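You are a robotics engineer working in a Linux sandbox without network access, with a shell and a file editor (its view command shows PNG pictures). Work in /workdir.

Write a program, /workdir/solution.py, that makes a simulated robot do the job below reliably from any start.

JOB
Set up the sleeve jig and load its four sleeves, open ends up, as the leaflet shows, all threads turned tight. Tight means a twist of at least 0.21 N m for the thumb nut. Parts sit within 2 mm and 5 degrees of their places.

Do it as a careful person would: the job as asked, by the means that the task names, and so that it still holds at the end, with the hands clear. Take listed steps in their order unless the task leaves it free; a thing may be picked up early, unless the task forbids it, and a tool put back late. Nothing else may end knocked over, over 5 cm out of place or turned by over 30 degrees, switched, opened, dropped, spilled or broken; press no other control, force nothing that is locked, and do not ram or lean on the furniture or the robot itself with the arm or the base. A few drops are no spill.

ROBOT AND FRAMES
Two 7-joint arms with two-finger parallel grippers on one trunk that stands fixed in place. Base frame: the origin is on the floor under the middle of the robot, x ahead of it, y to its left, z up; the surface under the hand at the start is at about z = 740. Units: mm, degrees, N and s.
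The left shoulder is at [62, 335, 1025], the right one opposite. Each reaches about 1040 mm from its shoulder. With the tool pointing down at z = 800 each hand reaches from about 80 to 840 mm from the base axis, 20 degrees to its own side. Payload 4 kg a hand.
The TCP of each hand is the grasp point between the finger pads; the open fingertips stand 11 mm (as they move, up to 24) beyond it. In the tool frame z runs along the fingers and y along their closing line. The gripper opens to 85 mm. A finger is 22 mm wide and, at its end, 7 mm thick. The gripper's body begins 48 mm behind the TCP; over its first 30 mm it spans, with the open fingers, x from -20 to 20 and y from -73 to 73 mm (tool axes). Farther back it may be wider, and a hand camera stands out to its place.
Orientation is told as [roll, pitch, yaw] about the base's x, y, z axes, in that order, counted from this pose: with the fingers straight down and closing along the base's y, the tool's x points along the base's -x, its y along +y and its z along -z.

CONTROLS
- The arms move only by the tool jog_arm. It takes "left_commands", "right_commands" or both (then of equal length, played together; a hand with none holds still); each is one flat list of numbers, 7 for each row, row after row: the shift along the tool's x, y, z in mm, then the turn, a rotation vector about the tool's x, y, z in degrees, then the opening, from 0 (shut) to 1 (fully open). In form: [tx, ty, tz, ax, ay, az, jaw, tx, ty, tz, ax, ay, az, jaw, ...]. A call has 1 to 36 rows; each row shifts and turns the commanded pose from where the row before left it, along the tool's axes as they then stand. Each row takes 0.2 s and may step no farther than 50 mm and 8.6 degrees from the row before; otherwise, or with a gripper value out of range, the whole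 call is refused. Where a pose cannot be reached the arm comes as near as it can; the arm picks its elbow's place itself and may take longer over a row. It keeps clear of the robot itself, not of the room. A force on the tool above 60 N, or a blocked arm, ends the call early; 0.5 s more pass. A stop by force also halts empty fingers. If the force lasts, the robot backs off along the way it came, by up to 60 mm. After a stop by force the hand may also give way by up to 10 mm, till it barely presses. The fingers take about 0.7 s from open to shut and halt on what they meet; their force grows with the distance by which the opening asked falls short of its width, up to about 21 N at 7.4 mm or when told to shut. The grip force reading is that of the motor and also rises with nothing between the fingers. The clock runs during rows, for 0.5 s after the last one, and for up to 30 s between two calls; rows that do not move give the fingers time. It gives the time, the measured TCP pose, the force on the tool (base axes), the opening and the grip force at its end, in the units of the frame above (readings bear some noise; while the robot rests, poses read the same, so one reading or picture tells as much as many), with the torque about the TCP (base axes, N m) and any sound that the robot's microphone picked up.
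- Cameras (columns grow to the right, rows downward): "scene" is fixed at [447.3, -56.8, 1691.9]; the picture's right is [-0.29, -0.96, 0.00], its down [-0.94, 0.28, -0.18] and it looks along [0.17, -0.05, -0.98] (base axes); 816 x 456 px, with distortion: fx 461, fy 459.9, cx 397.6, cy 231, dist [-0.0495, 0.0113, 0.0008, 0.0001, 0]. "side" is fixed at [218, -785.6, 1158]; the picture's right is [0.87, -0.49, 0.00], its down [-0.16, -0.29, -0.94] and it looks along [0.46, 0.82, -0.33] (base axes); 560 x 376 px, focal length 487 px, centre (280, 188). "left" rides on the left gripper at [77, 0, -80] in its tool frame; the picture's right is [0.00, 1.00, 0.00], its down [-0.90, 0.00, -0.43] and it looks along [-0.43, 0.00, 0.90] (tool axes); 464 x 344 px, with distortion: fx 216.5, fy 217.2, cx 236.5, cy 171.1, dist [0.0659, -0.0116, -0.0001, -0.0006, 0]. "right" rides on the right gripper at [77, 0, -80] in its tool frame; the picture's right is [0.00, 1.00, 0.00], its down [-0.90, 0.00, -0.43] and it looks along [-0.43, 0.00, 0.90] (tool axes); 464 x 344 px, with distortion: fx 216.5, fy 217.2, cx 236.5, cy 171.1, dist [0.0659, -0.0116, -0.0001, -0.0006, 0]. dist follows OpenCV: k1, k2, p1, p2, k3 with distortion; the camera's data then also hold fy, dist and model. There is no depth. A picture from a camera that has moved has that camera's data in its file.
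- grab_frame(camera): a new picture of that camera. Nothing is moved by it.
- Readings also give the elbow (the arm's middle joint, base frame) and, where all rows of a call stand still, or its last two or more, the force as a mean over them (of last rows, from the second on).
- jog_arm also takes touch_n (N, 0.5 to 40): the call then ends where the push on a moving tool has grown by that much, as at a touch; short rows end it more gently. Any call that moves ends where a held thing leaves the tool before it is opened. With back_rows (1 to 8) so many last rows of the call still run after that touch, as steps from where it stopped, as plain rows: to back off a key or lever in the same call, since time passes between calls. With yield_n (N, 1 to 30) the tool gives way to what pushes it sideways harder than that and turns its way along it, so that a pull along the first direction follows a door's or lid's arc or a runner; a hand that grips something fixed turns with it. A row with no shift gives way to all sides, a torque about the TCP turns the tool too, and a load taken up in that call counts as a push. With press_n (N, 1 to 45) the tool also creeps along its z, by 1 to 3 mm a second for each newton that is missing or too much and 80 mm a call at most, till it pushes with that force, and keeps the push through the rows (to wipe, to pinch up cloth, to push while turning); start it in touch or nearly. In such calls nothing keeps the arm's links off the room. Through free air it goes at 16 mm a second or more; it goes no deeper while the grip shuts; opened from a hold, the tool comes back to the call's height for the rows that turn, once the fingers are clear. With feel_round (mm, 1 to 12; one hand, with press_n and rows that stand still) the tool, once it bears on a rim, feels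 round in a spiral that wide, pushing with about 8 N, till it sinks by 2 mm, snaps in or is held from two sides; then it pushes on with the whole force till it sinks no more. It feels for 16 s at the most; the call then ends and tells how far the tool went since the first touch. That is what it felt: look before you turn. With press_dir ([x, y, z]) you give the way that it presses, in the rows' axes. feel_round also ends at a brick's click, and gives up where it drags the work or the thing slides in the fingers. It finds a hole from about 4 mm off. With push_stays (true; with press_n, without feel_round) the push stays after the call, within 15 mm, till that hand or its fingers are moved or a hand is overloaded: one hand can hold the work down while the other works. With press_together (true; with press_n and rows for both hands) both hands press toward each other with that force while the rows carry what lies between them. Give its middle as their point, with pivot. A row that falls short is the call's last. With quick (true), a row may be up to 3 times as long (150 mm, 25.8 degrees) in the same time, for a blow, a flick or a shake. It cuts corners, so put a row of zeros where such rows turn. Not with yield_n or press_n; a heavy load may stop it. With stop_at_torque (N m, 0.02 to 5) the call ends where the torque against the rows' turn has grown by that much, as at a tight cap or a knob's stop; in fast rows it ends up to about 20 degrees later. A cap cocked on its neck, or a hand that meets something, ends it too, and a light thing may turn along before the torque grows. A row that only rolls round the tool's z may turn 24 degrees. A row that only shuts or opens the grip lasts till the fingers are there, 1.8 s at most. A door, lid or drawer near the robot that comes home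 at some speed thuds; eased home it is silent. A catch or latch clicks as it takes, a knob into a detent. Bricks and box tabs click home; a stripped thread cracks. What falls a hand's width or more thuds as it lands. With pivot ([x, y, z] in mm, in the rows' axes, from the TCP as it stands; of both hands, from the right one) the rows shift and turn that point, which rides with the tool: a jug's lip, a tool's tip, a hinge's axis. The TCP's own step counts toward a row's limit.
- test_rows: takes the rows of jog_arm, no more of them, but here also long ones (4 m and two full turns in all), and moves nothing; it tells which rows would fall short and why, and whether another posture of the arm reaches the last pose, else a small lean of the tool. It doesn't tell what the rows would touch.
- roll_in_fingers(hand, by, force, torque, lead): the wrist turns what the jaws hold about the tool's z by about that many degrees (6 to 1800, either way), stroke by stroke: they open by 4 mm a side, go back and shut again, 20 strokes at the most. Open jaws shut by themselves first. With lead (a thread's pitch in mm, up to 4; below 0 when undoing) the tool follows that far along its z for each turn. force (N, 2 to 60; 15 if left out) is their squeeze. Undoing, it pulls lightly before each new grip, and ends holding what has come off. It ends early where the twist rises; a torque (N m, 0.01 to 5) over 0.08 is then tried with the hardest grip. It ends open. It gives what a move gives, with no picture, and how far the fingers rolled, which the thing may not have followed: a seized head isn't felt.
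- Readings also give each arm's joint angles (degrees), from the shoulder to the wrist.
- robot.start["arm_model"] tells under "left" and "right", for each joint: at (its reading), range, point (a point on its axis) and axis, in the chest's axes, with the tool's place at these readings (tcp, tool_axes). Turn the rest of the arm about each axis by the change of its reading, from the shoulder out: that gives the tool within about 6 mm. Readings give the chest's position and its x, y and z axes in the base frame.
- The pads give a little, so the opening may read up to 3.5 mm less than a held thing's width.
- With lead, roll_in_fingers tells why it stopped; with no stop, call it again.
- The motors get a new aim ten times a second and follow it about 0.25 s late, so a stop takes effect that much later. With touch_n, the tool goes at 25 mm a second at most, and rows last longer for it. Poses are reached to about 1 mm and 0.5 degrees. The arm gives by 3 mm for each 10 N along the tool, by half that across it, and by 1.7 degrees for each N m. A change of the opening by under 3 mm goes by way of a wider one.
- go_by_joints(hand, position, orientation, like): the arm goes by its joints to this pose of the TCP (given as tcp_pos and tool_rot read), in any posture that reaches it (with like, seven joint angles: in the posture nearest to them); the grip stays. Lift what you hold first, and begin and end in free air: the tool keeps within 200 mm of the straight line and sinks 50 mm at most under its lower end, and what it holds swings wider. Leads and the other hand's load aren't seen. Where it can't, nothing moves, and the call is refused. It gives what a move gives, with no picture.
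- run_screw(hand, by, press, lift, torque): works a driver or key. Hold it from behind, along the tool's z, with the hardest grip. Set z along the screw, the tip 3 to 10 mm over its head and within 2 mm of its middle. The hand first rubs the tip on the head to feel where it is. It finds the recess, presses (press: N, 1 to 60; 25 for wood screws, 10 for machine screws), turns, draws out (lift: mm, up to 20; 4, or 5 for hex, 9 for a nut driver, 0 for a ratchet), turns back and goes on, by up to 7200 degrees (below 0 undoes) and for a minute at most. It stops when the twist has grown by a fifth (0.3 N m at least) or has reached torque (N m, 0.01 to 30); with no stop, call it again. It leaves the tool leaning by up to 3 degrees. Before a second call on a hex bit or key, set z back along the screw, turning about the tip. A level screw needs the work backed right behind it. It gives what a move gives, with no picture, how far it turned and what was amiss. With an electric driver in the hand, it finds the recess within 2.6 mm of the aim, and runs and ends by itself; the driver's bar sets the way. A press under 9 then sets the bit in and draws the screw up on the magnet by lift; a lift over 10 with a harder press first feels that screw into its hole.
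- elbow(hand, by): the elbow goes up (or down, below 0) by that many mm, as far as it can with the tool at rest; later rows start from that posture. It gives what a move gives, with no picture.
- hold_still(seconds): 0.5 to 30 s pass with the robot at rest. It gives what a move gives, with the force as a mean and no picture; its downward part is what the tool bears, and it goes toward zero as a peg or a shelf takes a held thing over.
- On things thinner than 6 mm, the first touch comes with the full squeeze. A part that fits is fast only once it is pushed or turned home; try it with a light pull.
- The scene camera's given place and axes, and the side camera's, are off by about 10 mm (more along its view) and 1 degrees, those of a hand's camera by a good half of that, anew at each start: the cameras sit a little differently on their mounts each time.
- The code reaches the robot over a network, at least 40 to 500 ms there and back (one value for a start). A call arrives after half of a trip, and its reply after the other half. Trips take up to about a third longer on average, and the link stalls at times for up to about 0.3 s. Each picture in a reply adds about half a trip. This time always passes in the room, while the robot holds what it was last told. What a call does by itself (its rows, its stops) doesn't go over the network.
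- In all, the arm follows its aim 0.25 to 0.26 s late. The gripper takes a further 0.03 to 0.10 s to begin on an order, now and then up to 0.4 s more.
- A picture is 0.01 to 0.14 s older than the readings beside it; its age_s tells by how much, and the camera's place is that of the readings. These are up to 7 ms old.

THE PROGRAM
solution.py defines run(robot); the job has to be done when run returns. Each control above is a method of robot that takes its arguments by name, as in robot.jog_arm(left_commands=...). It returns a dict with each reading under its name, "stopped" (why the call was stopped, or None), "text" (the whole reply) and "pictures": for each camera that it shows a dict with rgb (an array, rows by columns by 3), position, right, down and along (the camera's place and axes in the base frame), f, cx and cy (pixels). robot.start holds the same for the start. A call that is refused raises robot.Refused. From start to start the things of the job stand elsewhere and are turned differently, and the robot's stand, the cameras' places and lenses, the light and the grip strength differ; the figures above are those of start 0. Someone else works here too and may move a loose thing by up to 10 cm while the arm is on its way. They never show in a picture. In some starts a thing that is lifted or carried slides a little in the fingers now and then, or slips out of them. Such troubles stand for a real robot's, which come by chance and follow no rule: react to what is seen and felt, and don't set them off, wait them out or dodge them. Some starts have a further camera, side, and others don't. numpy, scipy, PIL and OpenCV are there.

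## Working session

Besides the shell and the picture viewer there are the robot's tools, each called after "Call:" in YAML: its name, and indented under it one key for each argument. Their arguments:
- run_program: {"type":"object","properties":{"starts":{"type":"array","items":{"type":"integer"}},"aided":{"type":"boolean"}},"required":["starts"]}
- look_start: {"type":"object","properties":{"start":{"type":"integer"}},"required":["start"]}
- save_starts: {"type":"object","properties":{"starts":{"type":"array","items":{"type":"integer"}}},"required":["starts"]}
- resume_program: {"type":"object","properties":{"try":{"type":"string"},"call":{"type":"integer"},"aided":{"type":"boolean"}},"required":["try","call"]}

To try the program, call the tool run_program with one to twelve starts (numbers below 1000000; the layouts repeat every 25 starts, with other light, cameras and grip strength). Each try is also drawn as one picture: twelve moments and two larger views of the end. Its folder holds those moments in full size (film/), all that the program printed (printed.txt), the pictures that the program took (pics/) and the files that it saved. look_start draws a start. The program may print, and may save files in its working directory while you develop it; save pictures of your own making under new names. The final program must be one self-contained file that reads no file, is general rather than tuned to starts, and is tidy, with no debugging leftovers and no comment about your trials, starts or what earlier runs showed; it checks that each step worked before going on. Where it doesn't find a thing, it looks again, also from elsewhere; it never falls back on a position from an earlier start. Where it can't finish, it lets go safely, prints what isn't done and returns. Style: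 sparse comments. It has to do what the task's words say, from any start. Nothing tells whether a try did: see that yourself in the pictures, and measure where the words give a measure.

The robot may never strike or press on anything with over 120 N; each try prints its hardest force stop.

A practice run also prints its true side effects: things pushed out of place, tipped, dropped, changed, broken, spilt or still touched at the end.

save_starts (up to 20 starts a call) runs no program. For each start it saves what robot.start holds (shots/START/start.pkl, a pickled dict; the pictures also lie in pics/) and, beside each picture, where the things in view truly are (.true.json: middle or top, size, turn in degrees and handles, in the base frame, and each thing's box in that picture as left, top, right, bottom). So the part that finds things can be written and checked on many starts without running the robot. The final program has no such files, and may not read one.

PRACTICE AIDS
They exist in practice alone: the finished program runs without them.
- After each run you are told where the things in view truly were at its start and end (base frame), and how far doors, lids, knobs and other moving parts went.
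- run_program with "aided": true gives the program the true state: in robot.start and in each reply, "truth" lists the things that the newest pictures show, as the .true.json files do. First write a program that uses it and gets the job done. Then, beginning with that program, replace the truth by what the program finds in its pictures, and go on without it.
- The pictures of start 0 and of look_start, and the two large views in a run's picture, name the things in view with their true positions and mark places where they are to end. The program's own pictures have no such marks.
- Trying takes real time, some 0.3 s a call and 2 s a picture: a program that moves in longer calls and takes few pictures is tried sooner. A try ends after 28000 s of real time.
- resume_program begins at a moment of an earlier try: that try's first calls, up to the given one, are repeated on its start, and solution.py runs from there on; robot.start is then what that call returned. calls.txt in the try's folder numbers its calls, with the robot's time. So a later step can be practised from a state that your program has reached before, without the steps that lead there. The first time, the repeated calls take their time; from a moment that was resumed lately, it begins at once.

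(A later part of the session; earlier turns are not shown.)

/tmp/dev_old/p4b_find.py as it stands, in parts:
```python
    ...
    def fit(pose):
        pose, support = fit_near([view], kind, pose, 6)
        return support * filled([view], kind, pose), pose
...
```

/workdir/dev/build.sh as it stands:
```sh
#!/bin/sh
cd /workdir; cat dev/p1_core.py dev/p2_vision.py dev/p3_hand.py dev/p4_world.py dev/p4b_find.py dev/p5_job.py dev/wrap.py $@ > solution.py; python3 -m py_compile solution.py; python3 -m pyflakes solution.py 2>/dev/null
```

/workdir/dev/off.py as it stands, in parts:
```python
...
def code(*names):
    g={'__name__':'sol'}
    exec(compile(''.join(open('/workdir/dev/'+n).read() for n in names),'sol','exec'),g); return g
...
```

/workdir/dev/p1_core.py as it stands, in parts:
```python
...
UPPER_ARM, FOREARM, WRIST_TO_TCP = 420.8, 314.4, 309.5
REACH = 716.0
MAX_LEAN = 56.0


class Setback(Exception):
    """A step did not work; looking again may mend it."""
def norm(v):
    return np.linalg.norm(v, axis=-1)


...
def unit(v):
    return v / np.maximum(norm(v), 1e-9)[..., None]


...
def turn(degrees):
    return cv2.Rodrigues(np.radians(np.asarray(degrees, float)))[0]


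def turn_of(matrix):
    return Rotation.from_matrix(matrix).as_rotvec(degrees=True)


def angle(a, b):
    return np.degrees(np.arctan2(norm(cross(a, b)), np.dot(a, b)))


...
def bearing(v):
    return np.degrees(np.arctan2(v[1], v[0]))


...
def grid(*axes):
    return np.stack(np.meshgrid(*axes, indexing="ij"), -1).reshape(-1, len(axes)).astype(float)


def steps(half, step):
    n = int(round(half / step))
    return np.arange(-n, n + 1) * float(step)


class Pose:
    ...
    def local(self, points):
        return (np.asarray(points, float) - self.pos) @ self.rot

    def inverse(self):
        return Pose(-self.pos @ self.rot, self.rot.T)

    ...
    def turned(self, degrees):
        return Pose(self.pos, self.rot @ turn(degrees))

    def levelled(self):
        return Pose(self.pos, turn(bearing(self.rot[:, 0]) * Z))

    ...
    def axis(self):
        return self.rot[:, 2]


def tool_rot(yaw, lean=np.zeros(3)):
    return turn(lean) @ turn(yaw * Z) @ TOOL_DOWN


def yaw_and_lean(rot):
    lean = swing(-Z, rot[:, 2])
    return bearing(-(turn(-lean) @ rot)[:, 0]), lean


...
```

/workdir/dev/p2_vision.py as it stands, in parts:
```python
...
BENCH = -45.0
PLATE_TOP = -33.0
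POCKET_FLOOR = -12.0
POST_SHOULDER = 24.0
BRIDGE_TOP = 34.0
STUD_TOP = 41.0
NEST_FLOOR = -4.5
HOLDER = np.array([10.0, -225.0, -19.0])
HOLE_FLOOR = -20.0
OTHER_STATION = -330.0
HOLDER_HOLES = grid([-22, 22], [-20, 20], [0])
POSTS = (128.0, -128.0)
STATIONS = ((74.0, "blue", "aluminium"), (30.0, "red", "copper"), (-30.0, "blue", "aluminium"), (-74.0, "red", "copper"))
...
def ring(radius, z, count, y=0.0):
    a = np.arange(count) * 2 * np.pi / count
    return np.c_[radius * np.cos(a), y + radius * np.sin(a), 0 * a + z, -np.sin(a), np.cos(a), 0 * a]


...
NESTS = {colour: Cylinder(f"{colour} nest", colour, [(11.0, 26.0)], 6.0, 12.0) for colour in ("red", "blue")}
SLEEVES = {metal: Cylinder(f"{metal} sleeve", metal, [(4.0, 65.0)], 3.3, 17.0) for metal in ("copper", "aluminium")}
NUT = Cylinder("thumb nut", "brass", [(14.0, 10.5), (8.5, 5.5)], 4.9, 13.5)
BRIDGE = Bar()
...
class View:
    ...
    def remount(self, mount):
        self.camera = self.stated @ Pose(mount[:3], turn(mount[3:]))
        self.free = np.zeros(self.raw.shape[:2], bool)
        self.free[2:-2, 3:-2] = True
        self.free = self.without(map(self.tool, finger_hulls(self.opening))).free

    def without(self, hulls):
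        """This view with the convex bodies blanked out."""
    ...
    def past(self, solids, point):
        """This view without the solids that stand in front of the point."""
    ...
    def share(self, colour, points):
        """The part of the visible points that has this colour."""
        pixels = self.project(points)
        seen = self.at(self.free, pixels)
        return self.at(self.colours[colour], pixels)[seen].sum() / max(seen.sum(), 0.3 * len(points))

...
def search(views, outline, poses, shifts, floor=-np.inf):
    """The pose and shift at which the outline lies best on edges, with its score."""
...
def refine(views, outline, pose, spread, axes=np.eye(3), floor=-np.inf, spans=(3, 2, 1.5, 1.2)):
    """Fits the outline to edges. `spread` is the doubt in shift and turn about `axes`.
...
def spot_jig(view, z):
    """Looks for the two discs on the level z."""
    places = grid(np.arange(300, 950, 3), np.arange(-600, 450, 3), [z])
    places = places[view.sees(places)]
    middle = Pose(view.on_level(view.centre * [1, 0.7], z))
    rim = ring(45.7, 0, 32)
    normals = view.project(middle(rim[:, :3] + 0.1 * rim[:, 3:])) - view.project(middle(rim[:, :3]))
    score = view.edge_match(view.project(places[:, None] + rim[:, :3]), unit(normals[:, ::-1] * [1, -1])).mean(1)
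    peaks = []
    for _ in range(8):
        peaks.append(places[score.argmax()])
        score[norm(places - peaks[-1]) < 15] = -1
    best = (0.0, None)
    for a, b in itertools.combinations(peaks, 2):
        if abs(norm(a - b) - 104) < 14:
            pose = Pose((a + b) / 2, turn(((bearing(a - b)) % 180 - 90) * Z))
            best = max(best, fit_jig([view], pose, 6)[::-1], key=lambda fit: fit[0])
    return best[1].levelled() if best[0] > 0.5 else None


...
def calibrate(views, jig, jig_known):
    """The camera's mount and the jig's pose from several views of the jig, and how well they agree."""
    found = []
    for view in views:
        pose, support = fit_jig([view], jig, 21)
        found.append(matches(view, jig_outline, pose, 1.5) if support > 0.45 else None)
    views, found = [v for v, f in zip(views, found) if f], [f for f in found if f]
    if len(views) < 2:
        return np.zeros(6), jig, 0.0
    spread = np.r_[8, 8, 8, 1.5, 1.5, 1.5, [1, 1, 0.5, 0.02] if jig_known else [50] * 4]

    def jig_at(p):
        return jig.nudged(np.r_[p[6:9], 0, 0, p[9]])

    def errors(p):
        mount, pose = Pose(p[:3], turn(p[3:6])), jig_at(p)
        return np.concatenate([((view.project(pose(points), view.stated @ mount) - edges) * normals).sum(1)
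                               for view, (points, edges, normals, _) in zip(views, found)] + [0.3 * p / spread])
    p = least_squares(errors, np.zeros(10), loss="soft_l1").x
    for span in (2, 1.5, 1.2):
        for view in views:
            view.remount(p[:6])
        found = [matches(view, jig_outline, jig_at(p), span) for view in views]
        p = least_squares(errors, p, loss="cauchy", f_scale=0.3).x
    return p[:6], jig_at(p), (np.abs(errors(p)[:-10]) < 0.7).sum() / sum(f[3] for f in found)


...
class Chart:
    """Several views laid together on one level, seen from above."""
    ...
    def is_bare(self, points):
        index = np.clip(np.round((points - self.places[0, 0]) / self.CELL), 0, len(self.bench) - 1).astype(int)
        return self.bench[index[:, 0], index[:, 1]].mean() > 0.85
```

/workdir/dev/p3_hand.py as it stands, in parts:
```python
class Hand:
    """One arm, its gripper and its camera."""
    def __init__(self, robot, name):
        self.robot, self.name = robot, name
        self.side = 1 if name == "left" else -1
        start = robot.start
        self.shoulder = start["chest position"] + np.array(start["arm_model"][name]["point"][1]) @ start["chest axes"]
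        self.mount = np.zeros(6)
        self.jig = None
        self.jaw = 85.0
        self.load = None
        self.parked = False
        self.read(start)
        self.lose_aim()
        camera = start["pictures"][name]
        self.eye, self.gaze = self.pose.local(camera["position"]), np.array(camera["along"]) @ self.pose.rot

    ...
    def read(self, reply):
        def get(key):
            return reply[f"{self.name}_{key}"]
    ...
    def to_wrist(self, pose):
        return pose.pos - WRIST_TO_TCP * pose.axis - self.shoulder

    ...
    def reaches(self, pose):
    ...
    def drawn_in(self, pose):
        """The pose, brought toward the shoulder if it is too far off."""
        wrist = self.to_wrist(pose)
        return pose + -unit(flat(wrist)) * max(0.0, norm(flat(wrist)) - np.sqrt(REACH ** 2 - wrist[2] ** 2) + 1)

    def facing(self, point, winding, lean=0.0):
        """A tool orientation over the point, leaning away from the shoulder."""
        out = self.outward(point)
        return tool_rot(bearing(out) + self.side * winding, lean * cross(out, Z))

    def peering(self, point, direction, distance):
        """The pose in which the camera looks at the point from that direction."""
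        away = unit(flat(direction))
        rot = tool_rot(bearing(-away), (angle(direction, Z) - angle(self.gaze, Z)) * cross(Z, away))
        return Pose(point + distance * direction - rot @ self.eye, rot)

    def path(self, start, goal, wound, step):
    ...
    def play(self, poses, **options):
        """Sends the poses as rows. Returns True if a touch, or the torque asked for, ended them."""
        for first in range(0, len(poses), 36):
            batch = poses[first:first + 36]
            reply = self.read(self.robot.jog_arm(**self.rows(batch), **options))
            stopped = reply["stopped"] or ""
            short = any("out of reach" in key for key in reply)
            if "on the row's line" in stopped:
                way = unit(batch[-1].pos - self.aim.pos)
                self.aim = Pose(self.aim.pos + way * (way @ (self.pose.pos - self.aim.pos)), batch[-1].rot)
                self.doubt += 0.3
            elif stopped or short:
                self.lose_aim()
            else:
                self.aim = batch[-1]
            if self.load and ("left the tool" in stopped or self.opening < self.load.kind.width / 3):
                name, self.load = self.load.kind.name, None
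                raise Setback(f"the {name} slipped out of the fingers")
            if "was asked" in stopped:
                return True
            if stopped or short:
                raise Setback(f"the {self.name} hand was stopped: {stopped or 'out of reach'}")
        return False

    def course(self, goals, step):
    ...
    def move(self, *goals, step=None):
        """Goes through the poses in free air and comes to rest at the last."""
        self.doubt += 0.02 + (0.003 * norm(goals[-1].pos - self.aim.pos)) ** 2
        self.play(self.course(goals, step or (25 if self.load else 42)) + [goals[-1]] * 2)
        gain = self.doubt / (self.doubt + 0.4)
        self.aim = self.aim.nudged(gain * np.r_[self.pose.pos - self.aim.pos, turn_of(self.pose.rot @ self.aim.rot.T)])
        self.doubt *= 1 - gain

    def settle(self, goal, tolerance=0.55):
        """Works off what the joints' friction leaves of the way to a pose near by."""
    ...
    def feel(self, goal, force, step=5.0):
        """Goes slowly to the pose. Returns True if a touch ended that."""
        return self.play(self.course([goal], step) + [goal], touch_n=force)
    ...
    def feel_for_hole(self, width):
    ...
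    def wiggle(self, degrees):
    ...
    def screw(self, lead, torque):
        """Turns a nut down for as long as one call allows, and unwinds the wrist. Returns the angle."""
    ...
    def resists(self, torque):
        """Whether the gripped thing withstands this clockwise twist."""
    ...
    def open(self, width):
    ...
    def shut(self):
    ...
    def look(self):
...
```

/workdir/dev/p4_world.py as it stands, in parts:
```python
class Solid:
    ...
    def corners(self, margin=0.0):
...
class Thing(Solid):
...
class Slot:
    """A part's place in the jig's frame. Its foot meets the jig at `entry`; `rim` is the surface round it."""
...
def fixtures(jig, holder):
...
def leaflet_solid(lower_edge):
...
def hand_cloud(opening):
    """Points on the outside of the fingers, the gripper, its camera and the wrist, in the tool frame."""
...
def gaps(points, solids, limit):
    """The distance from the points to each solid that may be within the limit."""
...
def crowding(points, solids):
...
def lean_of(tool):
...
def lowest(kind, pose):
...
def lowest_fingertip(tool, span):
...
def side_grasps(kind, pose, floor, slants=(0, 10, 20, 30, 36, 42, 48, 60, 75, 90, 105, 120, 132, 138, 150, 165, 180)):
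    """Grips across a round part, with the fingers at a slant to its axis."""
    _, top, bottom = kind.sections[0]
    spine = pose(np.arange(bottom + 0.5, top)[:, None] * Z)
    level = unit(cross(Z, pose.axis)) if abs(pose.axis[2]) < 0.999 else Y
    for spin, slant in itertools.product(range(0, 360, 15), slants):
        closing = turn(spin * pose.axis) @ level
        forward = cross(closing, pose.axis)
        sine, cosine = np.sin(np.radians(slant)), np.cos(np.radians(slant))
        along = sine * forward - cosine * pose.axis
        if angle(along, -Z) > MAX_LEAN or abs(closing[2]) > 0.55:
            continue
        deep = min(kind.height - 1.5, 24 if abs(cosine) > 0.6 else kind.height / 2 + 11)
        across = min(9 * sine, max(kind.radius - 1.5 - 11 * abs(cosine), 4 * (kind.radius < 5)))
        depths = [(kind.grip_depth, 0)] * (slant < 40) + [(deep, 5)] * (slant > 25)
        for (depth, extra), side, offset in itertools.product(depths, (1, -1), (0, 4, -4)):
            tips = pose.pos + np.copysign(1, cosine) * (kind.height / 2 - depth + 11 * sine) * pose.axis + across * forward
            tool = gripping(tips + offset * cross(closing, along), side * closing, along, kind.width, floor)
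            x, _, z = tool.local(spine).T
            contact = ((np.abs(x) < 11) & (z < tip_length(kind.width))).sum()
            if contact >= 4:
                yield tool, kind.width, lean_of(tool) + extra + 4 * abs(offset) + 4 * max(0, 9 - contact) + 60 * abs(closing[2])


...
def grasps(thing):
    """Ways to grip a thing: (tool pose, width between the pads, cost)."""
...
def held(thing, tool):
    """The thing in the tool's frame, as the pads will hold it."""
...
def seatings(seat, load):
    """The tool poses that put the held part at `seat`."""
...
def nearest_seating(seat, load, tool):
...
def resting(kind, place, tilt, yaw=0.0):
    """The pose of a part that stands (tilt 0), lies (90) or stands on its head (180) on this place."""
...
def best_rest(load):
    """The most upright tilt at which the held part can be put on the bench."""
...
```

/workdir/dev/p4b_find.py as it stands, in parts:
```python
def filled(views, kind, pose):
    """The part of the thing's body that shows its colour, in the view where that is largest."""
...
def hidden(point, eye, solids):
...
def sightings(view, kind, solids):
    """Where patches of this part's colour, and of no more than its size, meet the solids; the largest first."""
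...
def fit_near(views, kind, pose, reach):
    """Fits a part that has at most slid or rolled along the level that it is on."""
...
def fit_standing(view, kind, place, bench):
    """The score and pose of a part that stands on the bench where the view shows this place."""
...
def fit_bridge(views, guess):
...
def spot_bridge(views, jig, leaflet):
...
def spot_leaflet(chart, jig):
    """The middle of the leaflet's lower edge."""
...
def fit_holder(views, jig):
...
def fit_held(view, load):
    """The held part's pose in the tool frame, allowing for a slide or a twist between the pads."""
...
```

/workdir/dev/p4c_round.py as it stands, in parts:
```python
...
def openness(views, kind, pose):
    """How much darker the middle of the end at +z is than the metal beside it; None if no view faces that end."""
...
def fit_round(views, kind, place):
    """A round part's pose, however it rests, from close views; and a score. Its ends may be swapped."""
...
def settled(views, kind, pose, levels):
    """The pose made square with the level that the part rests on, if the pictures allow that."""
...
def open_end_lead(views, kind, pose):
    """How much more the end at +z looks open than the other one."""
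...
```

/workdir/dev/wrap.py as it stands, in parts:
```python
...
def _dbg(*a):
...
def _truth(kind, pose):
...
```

```bash
cd /workdir; python3 - <<'E'
w=open('dev/p4_world.py').read()
w=w.replace("across = min(9 * sine, max(kind.radius - 1.5 - 11 * abs(cosine), 4 * (kind.radius < 5)))","across = 9 * sine if slant < 125 else min(9 * sine, max(kind.radius - 1.5 + 11 * cosine, 0))")
open('dev/p4_world.py','w').write(w)
E
cat > dev/p5_job.py <<'E'


class Workplace:
    """What is known of the bench, and how the hands move and look about on it."""

    def __init__(self, robot):
        self.hands = self.right, self.left = Hand(robot, "right"), Hand(robot, "left")
        self.jig = self.holder = self.leaflet = self.chart = None
        self.fixed, self.loose, self.fallen = [], [], set()
        self.slots = ([Slot(NESTS[colour], y, POCKET_FLOOR, 0, 0, 38) for y, colour, _ in STATIONS]
                      + [Slot(BRIDGE, 0, POST_SHOULDER, STUD_TOP, 0, 26)]
                      + [Slot(NUT, y, BRIDGE_TOP, STUD_TOP, BRIDGE_TOP, 4) for y in POSTS]
                      + [Slot(SLEEVES[metal], y, NEST_FLOOR, BRIDGE_TOP, BRIDGE_TOP, 50) for y, _, metal in STATIONS])

    @property
    def bench(self):
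        return self.jig.pos[2] + BENCH

    def things(self):
        return self.loose + [slot.thing for slot in self.slots if slot.thing]

    def solids(self, but=None):
        return self.fixed + [thing for thing in self.things() if thing is not but]

    def missing(self, kind):
        return sum(slot.kind is kind for slot in self.slots) > sum(thing.kind is kind for thing in self.things())

    def route(self, hand, goal):
        """The lowest way to the goal that keeps the hand and its load clear of everything."""
        start, solids = hand.aim, self.solids()
        if not solids:
            return [goal]
        cloud = hand_cloud(round(max(hand.jaw, hand.opening)))
        if hand.load:
            cloud = np.vstack([cloud, hand.load.pose(hand.load.kind.surface)])

        def room(pose):
            return gaps(pose(cloud), solids, 20.0).min()
        ends = [(pose.pos, room(pose)) for pose in (start, goal)]

        def shortfall(pose):
            return min([16.0] + [gap - 1.5 + 0.1 * norm(pose.pos - end) for end, gap in ends]) - room(pose)
        routes = [[goal]]
        for back, rise in itertools.product((0, 90), (0, 25, 55, 90, 140)):
            level = max(start.pos[2], goal.pos[2]) + rise
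            via = [hand.drawn_in(pose + (level - pose.pos[2]) * Z + -back * X) for pose in (start, goal)]
            routes.append([pose for pose, end in zip(via, (start, goal)) if norm(pose.pos - end.pos) > 3] + [goal])
        best = (np.inf, None)
        for goals in routes:
            best = min(best, (max(map(shortfall, hand.course(goals, 16))), goals), key=lambda option: option[0])
            if best[0] <= 0:
                break
        if best[0] > 9:
            raise Setback("there is no clear way for the hand")
        return best[1]

    def park(self, hand):
        if not hand.parked:
            hand.move(*self.route(hand, Pose([330, 430 * hand.side, 1000], tool_rot(90 * hand.side))))
            hand.parked = True

    def travel(self, hand, goal):
        self.park(self.left if hand is self.right else self.right)
        hand.parked = False
        hand.move(*self.route(hand, goal))

    def look_from(self, hand, pose):
        self.travel(hand, hand.drawn_in(pose))
        return hand.look()

    def look_down(self, hand, place, yaw=90):
        hand.jaw = 85.0
        return self.look_from(hand, Pose(place, tool_rot(hand.side * yaw)))

    def stances(self, hand, point, directions):
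        """(direction, tool pose) for those directions from which the camera gets a clear, close look at the point."""
        solids = [solid for solid in self.solids() if solid.distance(point) > 0]
        for direction in directions:
            for distance in (135, 170, 210, 260):
                tool = hand.peering(point, direction, distance)
                if hand.reaches(tool) and gaps(tool(hand_cloud(85)), self.solids(), 20.0).min() > 14:
                    if not hidden(point + 12 * direction, tool(hand.eye), solids):
                        yield direction, tool
                    break

    def look_round(self, point, count):
        """Close views of the point from sides that are well apart, with the hand that took them."""
        directions = [turn(yaw * Z) @ turn(slope * Y) @ Z for slope in (48, 26) for yaw in range(0, 360, 30)]
        options = {hand: list(self.stances(hand, point, directions)) for hand in self.hands}
        hand = max(self.hands, key=lambda hand: len(options[hand]) - 5 * hand.parked)
        chosen = options[hand][:1]
        while len(chosen) < min(count, len(options[hand])):
            chosen.append(max(options[hand], key=lambda option: min(angle(option[0], other) for other, _ in chosen)))
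        hand.jaw = 85.0
        tools = sorted((tool for _, tool in chosen), key=hand.winding, reverse=hand.winding(hand.aim) > 160)
        return hand, [self.look_from(hand, tool) for tool in tools]

    def find_jig(self):
        for place in ((560, -60, 1020), (560, -280, 1020), (520, 120, 1020), (420, -100, 1060), (640, -200, 1040)):
            view = self.look_down(self.right, place)
            self.jig = spot_jig(view, SURFACE - BENCH)
            if self.jig:
                self.lay_out(self.jig @ Pose(HOLDER), self.jig @ Pose([170, 0, BENCH]))
                return view
        raise Setback("the jig was not found")

    def lay_out(self, holder, leaflet_edge):
        self.holder, self.leaflet = holder, leaflet_solid(leaflet_edge)
        self.fixed = fixtures(self.jig, holder) + [self.leaflet, leaflet_solid(self.jig @ Pose([170, -570, BENCH]))]

    def calibrate(self, hand, views, stances):
        for extra, needed in ((stances, 0.62), (((150, 20), (60, 25), (240, 15)), 0.45)):
            for winding, lean in extra:
                rot = hand.facing(self.jig.pos, winding, lean)
                views.append(self.look_from(hand, Pose(self.jig.pos - 125 * rot[:, 2], rot)))
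            hand.mount, hand.jig, agreement = calibrate(views, self.jig, hand is self.left)
            _dbg('calibrated', hand.name, hand.mount, hand.jig.pos, bearing(hand.jig.rot[:, 0]), agreement)
            for view in views:
                view.remount(hand.mount)
            if agreement > needed:
                return
        raise Setback(f"the {hand.name} camera could not be calibrated on the jig")

    def get_bearings(self):
        right = [self.find_jig(), self.look_down(self.right, self.jig([-20, 170, 215]))]
        self.calibrate(self.right, right, ((200, 10), (110, 35), (20, 10), (20, 35)))
        self.jig = self.right.jig
        holder_view = self.look_down(self.right, self.jig(HOLDER) + 140 * Z)
        left = [self.look_down(self.left, self.jig([-20, 220, 215]))]
        self.calibrate(self.left, left, ((200, 20), (110, 35), (25, 20)))
        views = right + left + [holder_view]
        self.chart = Chart(views, self.jig.pos, self.bench + 3)
        holder, support = fit_holder([holder_view], self.jig)
        edge = spot_leaflet(self.chart, self.jig)
        _dbg('holder', self.jig.local(holder.pos), support, 'leaflet', edge and self.jig.local(edge.pos))
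        self.lay_out(holder, edge or self.jig @ Pose([170, 0, BENCH]))
        self.read_holder(holder_view)
        self.take_stock(views)

    def read_holder(self, view):
        for hole in HOLDER_HOLES:
            pose = self.holder @ Pose(hole + (HOLE_FLOOR + 32.5) * Z)
            kind = SLEEVES["copper" if filled([view], SLEEVES["copper"], pose) > 0.25 else "aluminium"]
            support = fit_near([view], kind, pose, 1)[1]
            _dbg('hole', kind.name, support, filled([view], SLEEVES["copper"], pose))
            if support > 0.25 and self.is_new(pose.pos, kind):
                self.loose.append(Thing(kind, pose))

    def is_new(self, place, kind):
        return self.missing(kind) and all(thing.distance(place) > 6 for thing in self.things() if thing.kind is kind)

    def suspects(self, view, kind):
        """Places at which the view shows an unaccounted patch of this part's colour."""
        alike = {"brass": ("brass", "copper"), "aluminium": ("aluminium", "grey")}.get(kind.colour, (kind.colour,))
        known = [thing for thing in self.things() if thing.kind.colour in alike]
        known += self.fixed[1:] if kind.colour == "aluminium" else []
        for place in sightings(view.without(solid.corners(3) for solid in known), kind, self.fixed):
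            if self.leaflet.distance(place) > 10 and self.jig.local(place)[1] > OTHER_STATION and norm(place - self.jig.pos) < 550:
                yield place

    def notice(self, views):
        """Forgets loose things whose places show bare bench, and adds missing ones that stand on it."""
        for view, thing in itertools.product(views, self.loose):
            if thing.kind.width > 10 and view.share("bench", thing.pose(0.6 * thing.kind.surface)) > 0.75 and thing in self.loose:
                _dbg('gone', thing.kind.name, thing.pose.pos)
                self.loose.remove(thing)
        kinds = [kind for kind in (*NESTS.values(), NUT) if self.missing(kind) and kind not in self.fallen]
        found = [(*fit_standing(view, kind, place, self.bench), kind) for view in views for kind in kinds
                 for place in self.suspects(view, kind)]
        for score, pose, kind in sorted(found, key=lambda fit: -fit[0]):
            if score > 0.33 and self.is_new(pose.pos, kind):
                _dbg('noticed', kind.name, pose.pos, score)
                self.loose.append(Thing(kind, pose))

    def take_stock(self, views):
        self.notice(views)
        if self.missing(BRIDGE):
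            guess = spot_bridge(views, self.jig, self.leaflet)
            pose, support = fit_bridge(views, guess) if guess else (None, 0)
            _dbg('bridge', pose and pose.pos, pose and turn_of(pose.rot), support)
            if support > 0.42:
                self.loose.append(Thing(BRIDGE, pose))

    def inspect(self, kind, place):
        """Finds out from all round how a part rests near this place, and which is its open end."""
        def clear(view, point):
            return view.past(self.solids(), point).without(thing.corners(1.5) for thing in self.things() if thing.kind is kind)
        hand, views = self.look_round(place, 3)
        pose, score = fit_round([clear(view, place) for view in views], kind, place)
        _dbg('inspected', kind.name, place, pose.pos, pose.axis, score, _truth(kind, pose))
        if score < 0.18:
            return
        levels = self.jig.pos[2] + np.array([BENCH, PLATE_TOP, POCKET_FLOOR, 0, BRIDGE_TOP, HOLDER[2]])
        views = [clear(view, pose.pos) for view in views]
        pose = settled(views, kind, pose, levels)
        if kind is not NUT:
            for end in (pose, pose.turned(180 * X)):
                if abs(open_end_lead(views, kind, pose)) < 0.35 or kind in SLEEVES.values():
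                    face = end(kind.height / 2 * Z)
                    toward = [unit(turn(yaw * Z) @ end.axis + rise * Z) for rise in (0.55, 0.9) for yaw in (0, 25, -25)]
                    for _, tool in itertools.islice(self.stances(hand, face, toward if end.axis[2] > -0.4 else []), 1):
                        views.append(clear(self.look_from(hand, tool), face))
            if open_end_lead(views, kind, pose) < 0:
                pose = pose.turned(180 * X)
        _dbg('rests', pose.pos, pose.axis, _truth(kind, pose))
        self.loose.append(Thing(kind, pose))

    def search_for(self, kind, hint):
        """Looks over the bench, beginning at the hint, until no part of this kind is missing."""
        lookouts = [(self.right, -20, 120, 90), (self.right, -20, -110, 90), (self.right, 30, -60, 180), (self.right, -150, -60, 20),
                    (self.right, 60, 60, 10), (self.left, -20, 200, 90), (self.left, 30, 200, 170), (self.left, -150, 200, 20),
                    (self.left, -20, 0, 90), (self.left, 60, 60, 10)]
        if hint is not None:
            x, y, _ = self.jig.local(hint)
            hand = min(self.hands, key=lambda hand: hand.parked)
            lookouts[:0] = [(hand, min(x, 60), y, 90), (hand, min(x, 60), y, 200)]
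        if kind in SLEEVES.values() and kind not in self.fallen:
            self.read_holder(self.look_down(self.right, self.holder.pos + 140 * Z))
        views, tried = [], []
        for hand, x, y, yaw in lookouts:
            if not self.missing(kind):
                return
            views.append(self.look_down(hand, self.jig([x, y, 190]), yaw))
            self.take_stock(views)
            for place in list(self.suspects(views[-1], kind))[:2] if kind is not BRIDGE else ():
                if self.missing(kind) and all(norm(place - other) > 25 for other in tried):
                    tried.append(place)
                    self.inspect(kind, place)

    def examine(self, thing, view):
        """Corrects a loose thing's pose from a close view."""
        kind, needed = thing.kind, 0.3
        clear = view.past(self.solids(thing), thing.pose.pos)
        if kind is BRIDGE:
            _, pose = search([view], kind.outline, [thing.pose], grid(steps(4, 1), steps(110, 2), [0]) @ thing.pose.rot.T)
            pose, support = refine([view], kind.outline, pose, [3, 3, 0.7, 1, 1, 2], pose.rot)
        elif norm(self.holder.local(thing.pose.pos)) < 40 and thing.pose.axis[2] > 0.99:
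            pose, support = refine([view], kind.outline, thing.pose, [0.5, 0.5, 0.2, 0.7, 0.7, 0], floor=self.holder.pos[2])
            needed = 0.15
        else:
            pose, support = fit_near([clear], kind, thing.pose, 9)
        bore = openness([view], kind, pose) if kind in NESTS.values() and pose.axis[2] > 0.9 else None
        _dbg('examined', kind.name, pose.pos, pose.axis, support, filled([clear], kind, pose), bore, _truth(kind, pose))
        if support < needed or filled([clear], kind, pose) < 0.2 or (bore is not None and bore < 0.2):
            self.loose.remove(thing)
            raise Setback(f"the {kind.name} is not as it was seen")
        thing.pose = pose
        self.notice([view])


class Job(Workplace):
    APPROACH = 65.0
    THREAD_LEAD = 1.25
    ATTEMPTS = 9

    def __init__(self, robot):
        super().__init__(robot)
        self.hint, self.failed_grips = None, []

    def ways_in(self, hand, slot, load):
        """The tool poses in which the hand can seat its load."""
        if slot.kind is NUT and abs(load.pose.pos[0]) > 2.2:
            return []
        return [tool for tool in seatings(hand.jig @ slot.seat, load)
                if lean_of(tool) < slot.max_lean and lowest_fingertip(tool, 0) > hand.jig.pos[2] + slot.rim - 1
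                and hand.reaches(tool + slot.depth * Z)]

    def detour(self, hand, slot, load):
        """The cost of the setting down and gripping anew that this hold would call for."""
        return 0 if self.ways_in(hand, slot, load) else 150 + 1.5 * best_rest(load)

    def plan_grip(self, slot):
        """The cheapest (hand, thing, tool pose, width, opening) for fetching a part to the slot."""
        options = []
        for thing in self.loose:
            if thing.kind is slot.kind:
                in_the_way = thing.kind in NESTS.values() and self.fixed[1].distance(thing.pose.pos * [1, 1, 0] + self.bench * Z) < 0.1
                options += [(cost - 600 * in_the_way, thing, tool, span) for tool, span, cost in grasps(thing)]
        best, detours = (np.inf, None), {}
        for (cost, thing, tool, span), hand in itertools.product(sorted(options, key=lambda option: option[0]), self.hands):
            if cost > best[0]:
                break
            if not hand.reaches(tool):
                continue
            load = held(thing, tool)
            key = (hand.name, *np.round(load.pose.axis, 2), *np.round(load.pose.pos))
            if key not in detours:
                detours[key] = self.detour(hand, slot, load)
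            cost += detours[key] + 12 * hand.parked + 0.04 * abs(hand.winding(tool) - hand.winding(hand.aim))
            cost += 0.01 * norm(tool.pos - hand.aim.pos) + sum(
                80 * (norm(tool.pos - other.pos) < 15 and norm(turn_of(tool.rot @ other.rot.T)) < 25) for other in self.failed_grips)
            for spare, extra in ((18, 0), (11, 12), (6, 30)):
                if cost + extra < best[0]:
                    opening = round(span + spare)
                    sweep = np.vstack([tool(hand_cloud(opening) - back * Z) for back in (0, 22, 44, self.APPROACH)])
                    total = cost + extra + crowding(sweep, self.solids(thing))
                    best = min(best, (total, (hand, thing, tool, span, opening)), key=lambda option: option[0])
        if best[1] is None:
            raise Setback(f"the {slot.kind.name} cannot be gripped where it is")
        _dbg('grip plan', best[1][0].name, best[1][2].pos, *yaw_and_lean(best[1][2].rot), best[1][3:], best[0], 'slant', angle(held(*best[1][1:3]).pose.axis, -Z))
        return best[1]

    def pick(self, slot):
        for _ in range(3):
            hand, thing, tool, span, opening = self.plan_grip(slot)
            hand.jaw, before, self.hint = opening, thing.pose, thing.pose.pos
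            self.failed_grips.append(tool)
            self.examine(thing, self.look_from(hand, tool + -self.APPROACH * tool.axis))
            self.failed_grips.pop()
            tool = thing.pose @ before.inverse() @ tool
            if norm(thing.pose.pos - before.pos) < 6 and crowding(tool(hand_cloud(opening)), self.solids(thing)) < np.inf:
                break
        else:
            raise Setback(f"the {slot.kind.name} keeps changing its place")
        self.failed_grips.append(tool)
        hand.move(tool + -32 * tool.axis)
        self.loose.remove(thing)
        if hand.feel(tool, 5) and norm(hand.pose.pos - tool.pos) > 3:
            raise Setback(f"the fingers met something beside the {slot.kind.name}")
        hand.shut()
        if not -3.5 < hand.opening - span < 3:
            raise Setback(f"the fingers missed the {slot.kind.name}")
        self.failed_grips.pop()
        hand.load = held(thing, hand.pose)
        hand.move(hand.aim + 40 * Z, step=12)
        return hand

    def roomiest(self, hand, tools):
        cloud = hand_cloud(round(hand.opening + 9))
        costs = [crowding(tool(cloud), self.solids()) + 0.05 * abs(hand.winding(tool) - hand.winding(hand.aim))
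                 + 0.5 * lean_of(tool) + 0.1 * max(0, norm(hand.to_wrist(tool)) - 650) for tool in tools]
        return tools[np.argmin(costs)] if min(costs, default=np.inf) < np.inf else None

    def let_go(self, hand):
        hand.open(min(hand.opening + 9, 85))
        hand.move(hand.aim + 55 * unit(Z - hand.aim.axis), step=20)

    def clearings(self, kind):
        """Places on bare bench, the best for setting this part down first."""
        places = self.jig(grid(np.arange(-220, 61, 28), np.arange(-280, 400, 28), [BENCH]))
        area = (grid(steps(30, 10), steps(160, 20), [0]) if kind is BRIDGE
                else np.vstack([ring(radius, 0, 12)[:, :3] for radius in (12, 32, 52)]))
        room = [min(gaps(place + area + 5 * Z, self.solids()[1:], 45.0)) if self.chart.is_bare(place + area) else -np.inf
                for place in places]
        costs = 0.12 * norm(places - [500, 0, self.bench]) - room
        return [places[i] for i in np.argsort(costs) if room[i] > -20]

    def set_aside(self, hand):
        """Puts the held part on the bench, as nearly upright as this hold allows."""
        load, kind = hand.load, hand.load.kind
        if kind in SLEEVES.values() or kind is BRIDGE or abs(load.pose.axis[2]) < 0.95:
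            load.pose = fit_held(hand.look(), load)[0]
        tilt = best_rest(load)

        def erectable(pose):
            return any(hand.reaches(tool) and hand.reaches(tool + -self.APPROACH * tool.axis) and tool.rot[2, 0] > 0
                       for tool, _, _ in side_grasps(kind, pose, self.bench + 1, (42,)) if abs(tool.rot[2, 1]) < 0.1)
        for place in self.clearings(kind)[:40]:
            spots = [resting(kind, place, tilt, yaw) for yaw in (range(0, 360, 20) if tilt == 90 else [0])]
            tool = self.roomiest(hand, [tool for spot in spots if tilt != 90 or erectable(spot) for drop in (0, 2, 6)
                                        for tool in seatings(spot + drop * Z, load) if hand.reaches(tool)
                                        and lowest_fingertip(tool, hand.opening) < self.bench + 2 + 99 * (drop == 0)])
            if tool:
                _dbg('set aside', tilt, place, *yaw_and_lean(tool.rot))
                self.travel(hand, tool + 22 * Z)
                hand.feel(tool + -9 * Z, 2.5, 3)
                pose = tool @ load.pose
                self.let_go(hand)
                self.loose.append(Thing(kind, pose + (self.bench - lowest(kind, pose)) * Z))
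                return
        raise Setback(f"there is no room to set the {kind.name} down")

    def sight(self, hand, slot):
        """Measures the held part and its seat in one picture; returns the tool pose that joins them."""
        view = hand.look()
        before = hand.load.pose
        hand.load.pose, support = fit_held(view, hand.load)
        covers = [thing.corners(1) for thing in [Thing(slot.kind, hand.pose @ hand.load.pose)] + self.things()
                  if thing.pose.pos[2] > self.jig.pos[2] + 10]
        jig, agreement = refine([view.without(covers)], jig_outline, hand.jig, [0.7, 0.7, 0.1, 0, 0, 0.1])
        seat = (jig if agreement > 0.4 else hand.jig) @ slot.seat
        _dbg('held', slot.kind.name, hand.load.pose.pos - before.pos, turn_of(hand.load.pose.rot @ before.rot.T), support,
             _truth(slot.kind, hand.pose @ hand.load.pose), 'jig', jig.pos - hand.jig.pos, bearing(jig.rot[:, 0]), agreement)
        tool = nearest_seating(seat, hand.load, hand.aim)
        if not self.ways_in(hand, slot, hand.load) or crowding(tool(hand_cloud(round(hand.opening))) + 2 * Z, self.solids()) == np.inf:
            raise Setback(f"the {slot.kind.name} has slid too far in the fingers")
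        return tool

    def push_down(self, hand, tool, slack):
        """Lowers the part until it bears; True if it is then within `slack` of its seat."""
        gap = np.inf
        for force in (5, 9, 12, 12):
            hand.feel(hand.aim + (tool.pos[2] - 5 - hand.aim.pos[2]) * Z, force, 3)
            before, gap = gap, hand.pose.pos[2] - tool.pos[2]
            _dbg('gap', gap, hand.force)
            if gap < slack or gap > before - 0.5:
                break
        return gap < slack

    def seat(self, hand, slot, tool):
        slack = slot.depth + 1 if slot.kind is NUT else 3.5 if slot.kind in SLEEVES.values() else 2.0
        self.travel(hand, tool + (slot.depth + 14) * Z)
        for attempt in range(3):
            tool = self.sight(hand, slot)
            above = tool + (slot.depth + 3) * Z
            hand.move(above)
            hand.settle(above)
            if self.push_down(hand, tool, slack):
                return
            if slot.kind is BRIDGE or attempt:
                hand.wiggle(1.0 + 0.4 * attempt) if slot.kind is BRIDGE else hand.feel_for_hole(4)
                if self.push_down(hand, tool, slack):
                    return
            hand.move(hand.aim + (above.pos[2] + 11 - hand.aim.pos[2]) * Z, step=8)
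        raise Setback(f"the {slot} does not go in")

    def tighten(self, hand):
        for _ in range(6):
            rolled = hand.screw(self.THREAD_LEAD, 0.32)
            hand.shut()
            if abs(hand.opening - NUT.width) > 4:
                raise Setback("the thumb nut has left its stud")
            tight = hand.resists(0.26)
            _dbg('rolled', rolled, hand.pose.pos, tight, hand.torque * 100)
            if tight:
                return
        raise Setback("the thumb nut does not get tight")

    def is_seated(self, hand, slot, views):
        kind, seat, rim = slot.kind, hand.jig @ slot.seat, hand.jig.pos[2] + slot.rim - 1
        top = seat((kind.height / 2 - 3) * Z)
        views = [view.past(self.solids(slot.thing), top) for view in views] if kind is not BRIDGE else views
        _, pose = search(views, kind.outline, [seat], grid([0], [0], np.arange(-9, 25)), rim)
        pose, support = refine(views, kind.outline, pose, [0.4, 0.4, 3, 0.5, 0.5, 0.1], floor=rim)
        shown = pose(0.8 * kind.surface)
        colour = max(view.share(kind.colour, shown[shown[:, 2] > rim + 2]) for view in views)
        _dbg('seated?', slot, pose.pos - seat.pos, support, colour, _truth(kind, pose))
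        return support > 0.3 and colour > 0.3 and norm(pose.pos - seat.pos) < (5 if kind in SLEEVES.values() else 2.5)

    def confirm(self, hand, slot):
        """Books the slot as filled if the part is seen in it, from here or else from round about."""
        seat = self.jig @ slot.seat
        slot.thing = Thing(slot.kind, seat)
        if not self.is_seated(hand, slot, [hand.look()]):
            hand, views = self.look_round(seat(slot.kind.height / 2 * Z), 2)
            if not self.is_seated(hand, slot, views):
                slot.thing, self.hint = None, seat.pos
                self.fallen.add(slot.kind)
                raise Setback(f"the {slot} is not seated")

    def fill(self, slot):
        """One go at a slot: it is filled, or a part for it is put down better placed."""
        if self.missing(slot.kind):
            self.search_for(slot.kind, self.hint)
            self.hint = None
        if not any(thing.kind is slot.kind for thing in self.loose):
            raise Setback(f"no {slot.kind.name} was found")
        hand = self.pick(slot)
        tool = self.roomiest(hand, self.ways_in(hand, slot, hand.load))
        if tool is None:
            return self.set_aside(hand)
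        self.seat(hand, slot, tool)
        if slot.kind is NUT:
            self.tighten(hand)
        self.let_go(hand)
        self.confirm(hand, slot)

    def recover(self):
        """Leaves both hands empty and in free air."""
        for hand in self.hands:
            if hand.load:
                try:
                    hand.move(hand.aim + 20 * Z, step=10)
                    self.set_aside(hand)
                except Setback as setback:
                    print(setback)
            if hand.lost:
                self.fallen.add(hand.lost)
                self.hint, hand.lost = hand.pose.pos, None
            if not hand.load and hand.pose.pos[2] < self.bench + 140:
                hand.open(min(max(hand.opening + 8, hand.jaw) if hand.jaw == 0 else hand.jaw, 85))
                hand.move(hand.drawn_in(hand.aim + 50 * unit(Z - hand.aim.axis)), step=20)

    def do(self):
        self.get_bearings()
        for slot in self.slots:
            self.work_on(slot)

    def work_on(self, slot):
        for _ in range(self.ATTEMPTS):
            try:
                _dbg('-----', slot)
                self.fill(slot)
            except Setback as setback:
                print(f"{slot}: {setback}")
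                self.recover()
            if slot.thing:
                return
        raise Setback(f"gave up on the {slot}")

    def finish(self):
        for hand in self.hands:
            self.park(hand)
        undone = [str(slot) for slot in self.slots if not slot.thing]
        print("Not done: " + "; ".join(undone) if undone else "The jig is set up and loaded.")


def run(robot):
    job = Job(robot)
    try:
        job.do()
    except Setback as setback:
        print(setback)
    job.finish()
E
python3 - <<'E'
h=open('/workdir/dev/p3_hand.py').read()
h=h.replace('''        self.load = None
        self.parked''','''        self.load = self.lost = None
        self.parked''')
h=h.replace('''                name, self.load = self.load.kind.name, None
                raise Setback(f"the {name} slipped out of the fingers")''','''                self.lost, self.load = self.load.kind, None
                raise Setback(f"the {self.lost.name} slipped out of the fingers")''')
open('/workdir/dev/p3_hand.py','w').write(h)
p=open('/workdir/dev/p1_core.py').read()
p=p.replace('REACH = 716.0\n','REACH = 716.0\nSURFACE = 740.0\n')
open('/workdir/dev/p1_core.py','w').write(p)
v=open('/workdir/dev/p2_vision.py').read()
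v=v.replace("[1, 1, 0.5, 0.02] if jig_known else [50] * 4]","[1, 1, 0.3, 0.02] if jig_known else [50, 50, 0.3, 50]]")
v=v.replace("return best[1].levelled() if best[0] > 0.5 else None","return Pose([*best[1].pos[:2], z], best[1].levelled().rot) if best[0] > 0.5 else None")
open('/workdir/dev/p2_vision.py','w').write(v)
E
sed -i 's#dev/p4b_find.py dev/p5_job.py#dev/p4b_find.py dev/p4c_round.py dev/p5_job.py#' dev/build.sh; dev/build.sh
cat > /tmp/t23.py <<'E'
"""offline planning on true layouts"""
import sys,json; sys.path.insert(0,'/workdir/dev')
from off import *
g=code('p1_core.py','p2_vision.py','p3_hand.py','p4_world.py','p4b_find.py','p4c_round.py','p5_job.py'); globals().update({k:v for k,v in g.items() if k[0]!='_'})
g['_dbg']=lambda *a: LOG.append(a); g['_truth']=lambda *a:''; LOG=[]
K={k.name:k for k in (*NESTS.values(),*SLEEVES.values(),NUT,BRIDGE)}
class R: pass
def world(s):
    r=R(); r.start=pickle.load(open(f'/workdir/shots/{s}/start.pkl','rb'))
    job=Job(r); T={}
    for f in glob.glob(f'/workdir/shots/{s}/pics/*.true.json'):
        t=json.load(open(f)); t=t['things'] if isinstance(t,dict) else t
        for q in t: T[q['name'],tuple(q['centre'])]=q
    T=list(T.values())
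    sl=np.mean([q['centre'] for q in T if 'sleeve' in q['name']],0)
    job.jig=Pose([sl[0]-10,sl[1]+225,785])
    lf=min((q for q in T if q['name']=='leaflet'),key=lambda q:abs(q['centre'][1]-job.jig.pos[1]))
    job.lay_out(job.jig@Pose(HOLDER),Pose([lf['centre'][0]-97,lf['centre'][1],740],turn((lf['yaw']+90)*Z)))
    for h in job.hands: h.jig=job.jig
    job.right.parked=True
    for q in T:
        if q['name'] in K:
            k=K[q['name']]; p=Pose(q['centre'])
            if k is BRIDGE:
                p=p.turned((q['yaw']+90)*Z)
                if q['tilt']>20: p=p.turned(-q['tilt']*Y)
            job.loose.append(Thing(k,p))
    return job
if __name__=='__main__':
  for s in map(int,sys.argv[1:]):
    job=world(s); print('start',s,job.jig.pos)
    for slot in job.slots:
        t=time.time()
        try:
            hand,thing,tool,span,op=job.plan_grip(slot); c=LOG[-1][-3]
        except Setback as e: print('   ',slot,e,[job.jig.local(t.pose.pos) for t in job.loose if t.kind is slot.kind]); continue
        hand.load=held(thing,tool); hand.aim=tool; hand.opening=span; job.loose.remove(thing)
        for h in job.hands: h.parked=h is not hand
        w=job.roomiest(hand,job.ways_in(hand,slot,hand.load))
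        if c>60 or w is None or time.time()-t>2: print('   ',slot,hand.name,job.jig.local(thing.pose.pos),'lean',round(lean_of(tool)),'op',op,'cost',round(c),'direct',w is not None,round(time.time()-t,1))
        if w is not None: hand.aim=w
        slot.thing=Thing(slot.kind,job.jig@slot.seat); hand.load=None
E
(python3 /tmp/t23.py $(seq 0 12) > /tmp/a.txt 2>&1 &  python3 /tmp/t23.py $(seq 13 24) > /tmp/b.txt 2>&1; wait); cat /tmp/a.txt /tmp/b.txt
```

```text
Traceback (most recent call last):
  File "/tmp/t23.py", line 31, in <module>
    job=world(s); print('start',s,job.jig.pos)
  File "/tmp/t23.py", line 17, in world
    lf=min((q for q in T if q['name']=='leaflet'),key=lambda q:abs(q['centre'][1]-job.jig.pos[1]))
ValueError: min() iterable argument is empty
Traceback (most recent call last):
  File "/tmp/t23.py", line 31, in <module>
    job=world(s); print('start',s,job.jig.pos)
  File "/tmp/t23.py", line 17, in world
    lf=min((q for q in T if q['name']=='leaflet'),key=lambda q:abs(q['centre'][1]-job.jig.pos[1]))
ValueError: min() iterable argument is empty
```

```bash
cd /workdir; python3 - <<'E'
s=open('/tmp/t23.py').read()
s=s.replace("lf=min((q for q in T if q['name']=='leaflet'),key=lambda q:abs(q['centre'][1]-job.jig.pos[1]))","lf=min([q for q in T if q['name']=='leaflet' and abs(q['centre'][1]-job.jig.pos[1])<200] or [dict(centre=job.jig([308,0,0]),yaw=-90)],key=lambda q:abs(q['centre'][1]-job.jig.pos[1]))")
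open('/tmp/t23.py','w').write(s)
E
(python3 /tmp/t23.py $(seq 0 12) > /tmp/a.txt 2>&1 &  python3 /tmp/t23.py $(seq 13 24) > /tmp/b.txt 2>&1; wait); cat /tmp/a.txt /tmp/b.txt
```

```text
start 0 [ 605. -170.  785.]
    thumb nut 128 mm left of the middle right [-192.   46.  -37.] lean 0 op 46 cost 20 direct True 3.3
start 1 [ 555. -220.  785.]
    thumb nut 128 mm left of the middle right [-114.   35.  -37.] lean 0 op 46 cost 20 direct True 3.9
start 2 [ 555. -220.  785.]
    thumb nut 128 mm left of the middle right [-121.  191.  -37.] lean 0 op 46 cost 21 direct True 4.3
start 3 [ 655. -170.  785.]
    thumb nut 128 mm left of the middle right [-136.  -32.  -37.] lean 0 op 46 cost 20 direct True 2.9
start 4 [ 605. -220.  785.]
    thumb nut 128 mm left of the middle right [-137.   83.  -37.] lean 0 op 46 cost 20 direct True 4.5
    copper sleeve 30 mm left of the middle right [ -12. -205.   -7.] lean 0 op 26 cost 3 direct True 2.0
start 5 [ 605. -220.  785.]
    thumb nut 128 mm left of the middle right [-32. 217. -37.] lean 0 op 46 cost 21 direct True 4.0
    thumb nut 128 mm right of the middle left [ 67. 349. -37.] lean 0 op 46 cost 184 direct False 2.6
start 6 [655. -70. 785.]
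    thumb nut 128 mm left of the middle left [-204.  153.  -37.] lean 0 op 46 cost 33 direct True 2.9
start 7 [ 555. -170.  785.]
    thumb nut 128 mm left of the middle right [-11. 349. -37.] lean 0 op 46 cost 22 direct True 2.5
    thumb nut 128 mm right of the middle left [166. 240. -37.] lean 0 op 46 cost 183 direct False 2.5
start 8 [ 655. -170.  785.]
    guide bridge right [ 98.  86. -31.] lean 23 op 41 cost 187 direct True 4.6
    thumb nut 128 mm left of the middle right [-133.  381.  -37.] lean 10 op 46 cost 183 direct False 3.7
    thumb nut 128 mm right of the middle right [180. -26. -37.] lean 20 op 46 cost 197 direct False 2.0
start 9 [ 605. -120.  785.]
    thumb nut 128 mm left of the middle left [ 92. 290. -37.] lean 0 op 46 cost 34 direct True 2.5
    thumb nut 128 mm right of the middle left [-68. 374. -37.] lean 0 op 46 cost 171 direct False 2.9
start 10 [ 555. -170.  785.]
    red nest 30 mm left of the middle left [-96. 114. -32.] lean 0 op 40 cost 1 direct True 2.1
    thumb nut 128 mm left of the middle right [-111.  -18.  -37.] lean 0 op 46 cost 20 direct True 4.6
    thumb nut 128 mm right of the middle right [ 80. 254. -37.] lean 0 op 46 cost 20 direct True 2.0
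start 11 [605. -20. 785.]
    thumb nut 128 mm right of the middle left [ 38. 233. -37.] lean 0 op 46 cost 183 direct False 3.0
start 12 [ 605. -120.  785.]
    thumb nut 128 mm left of the middle right [-210.  112.  -37.] lean 0 op 46 cost 21 direct True 3.8
start 13 [ 605. -220.  785.]
    thumb nut 128 mm left of the middle right [-164.  130.  -37.] lean 0 op 46 cost 21 direct True 3.9
    thumb nut 128 mm right of the middle left [113. 301. -37.] lean 0 op 46 cost 183 direct False 3.2
start 14 [655. -20. 785.]
    thumb nut 128 mm left of the middle left [ 46. 221. -37.] lean 0 op 46 cost 21 direct True 3.2
    thumb nut 128 mm right of the middle left [-12. 302. -37.] lean 0 op 46 cost 170 direct False 2.4
start 15 [605. -70. 785.]
    thumb nut 128 mm left of the middle right [-137.   63.  -37.] lean 0 op 46 cost 20 direct True 3.6
    thumb nut 128 mm right of the middle right [ 54. 198. -37.] lean 10 op 46 cost 180 direct False 3.9
start 16 [655. -70. 785.]
    thumb nut 128 mm left of the middle left [-156.   41.  -37.] lean 0 op 46 cost 32 direct True 3.4
start 17 [ 605. -170.  785.]
    thumb nut 128 mm left of the middle right [-146.   32.  -37.] lean 0 op 46 cost 20 direct True 4.1
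    thumb nut 128 mm right of the middle left [ 88. 285. -37.] lean 0 op 46 cost 184 direct False 3.1
start 18 [ 605. -170.  785.]
    red nest 74 mm right of the middle left [279. 175. -32.] lean 36 op 33 cost 115 direct False 2.2
    guide bridge right [ 92.  15. -33.] lean 14 op 41 cost 132 direct True 6.7
    thumb nut 128 mm left of the middle right [-203.  205.  -37.] lean 0 op 46 cost 21 direct True 2.9
start 19 [ 655. -170.  785.]
    red nest 30 mm left of the middle left [ 51. 201. -32.] lean 10 op 40 cost 12 direct True 2.2
    red nest 74 mm right of the middle right [ 69.  -5. -32.] lean 0 op 40 cost 25 direct True 3.8
    thumb nut 128 mm left of the middle left [ 97. 270. -37.] lean 10 op 46 cost 193 direct False 3.4
    thumb nut 128 mm right of the middle left [128. 206. -37.] lean 20 op 46 cost 190 direct False 1.3
start 20 [ 605. -170.  785.]
    thumb nut 128 mm left of the middle right [-105.   30.  -37.] lean 0 op 46 cost 20 direct True 3.2
    thumb nut 128 mm right of the middle left [ 57. 319. -37.] lean 0 op 46 cost 184 direct False 2.8
start 21 [ 555. -170.  785.]
    thumb nut 128 mm left of the middle right [ 83.  48. -37.] lean 0 op 46 cost 23 direct True 4.2
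    thumb nut 128 mm right of the middle right [190. -52. -37.] lean 0 op 46 cost 25 direct True 2.3
start 22 [605. -70. 785.]
    thumb nut 128 mm left of the middle right [-140.   86.  -37.] lean 0 op 46 cost 20 direct True 3.5
    thumb nut 128 mm right of the middle left [ 64. 277. -37.] lean 0 op 46 cost 184 direct False 2.9
start 23 [555. -70. 785.]
    thumb nut 128 mm left of the middle right [-167.   33.  -37.] lean 0 op 46 cost 20 direct True 3.1
    thumb nut 128 mm right of the middle right [ 67. 196. -37.] lean 10 op 46 cost 180 direct False 2.9
start 24 [ 555. -120.  785.]
    thumb nut 128 mm left of the middle right [-39. 255. -37.] lean 0 op 46 cost 21 direct True 4.0
    thumb nut 128 mm right of the middle right [147. 167. -37.] lean 10 op 46 cost 180 direct False 3.2
```

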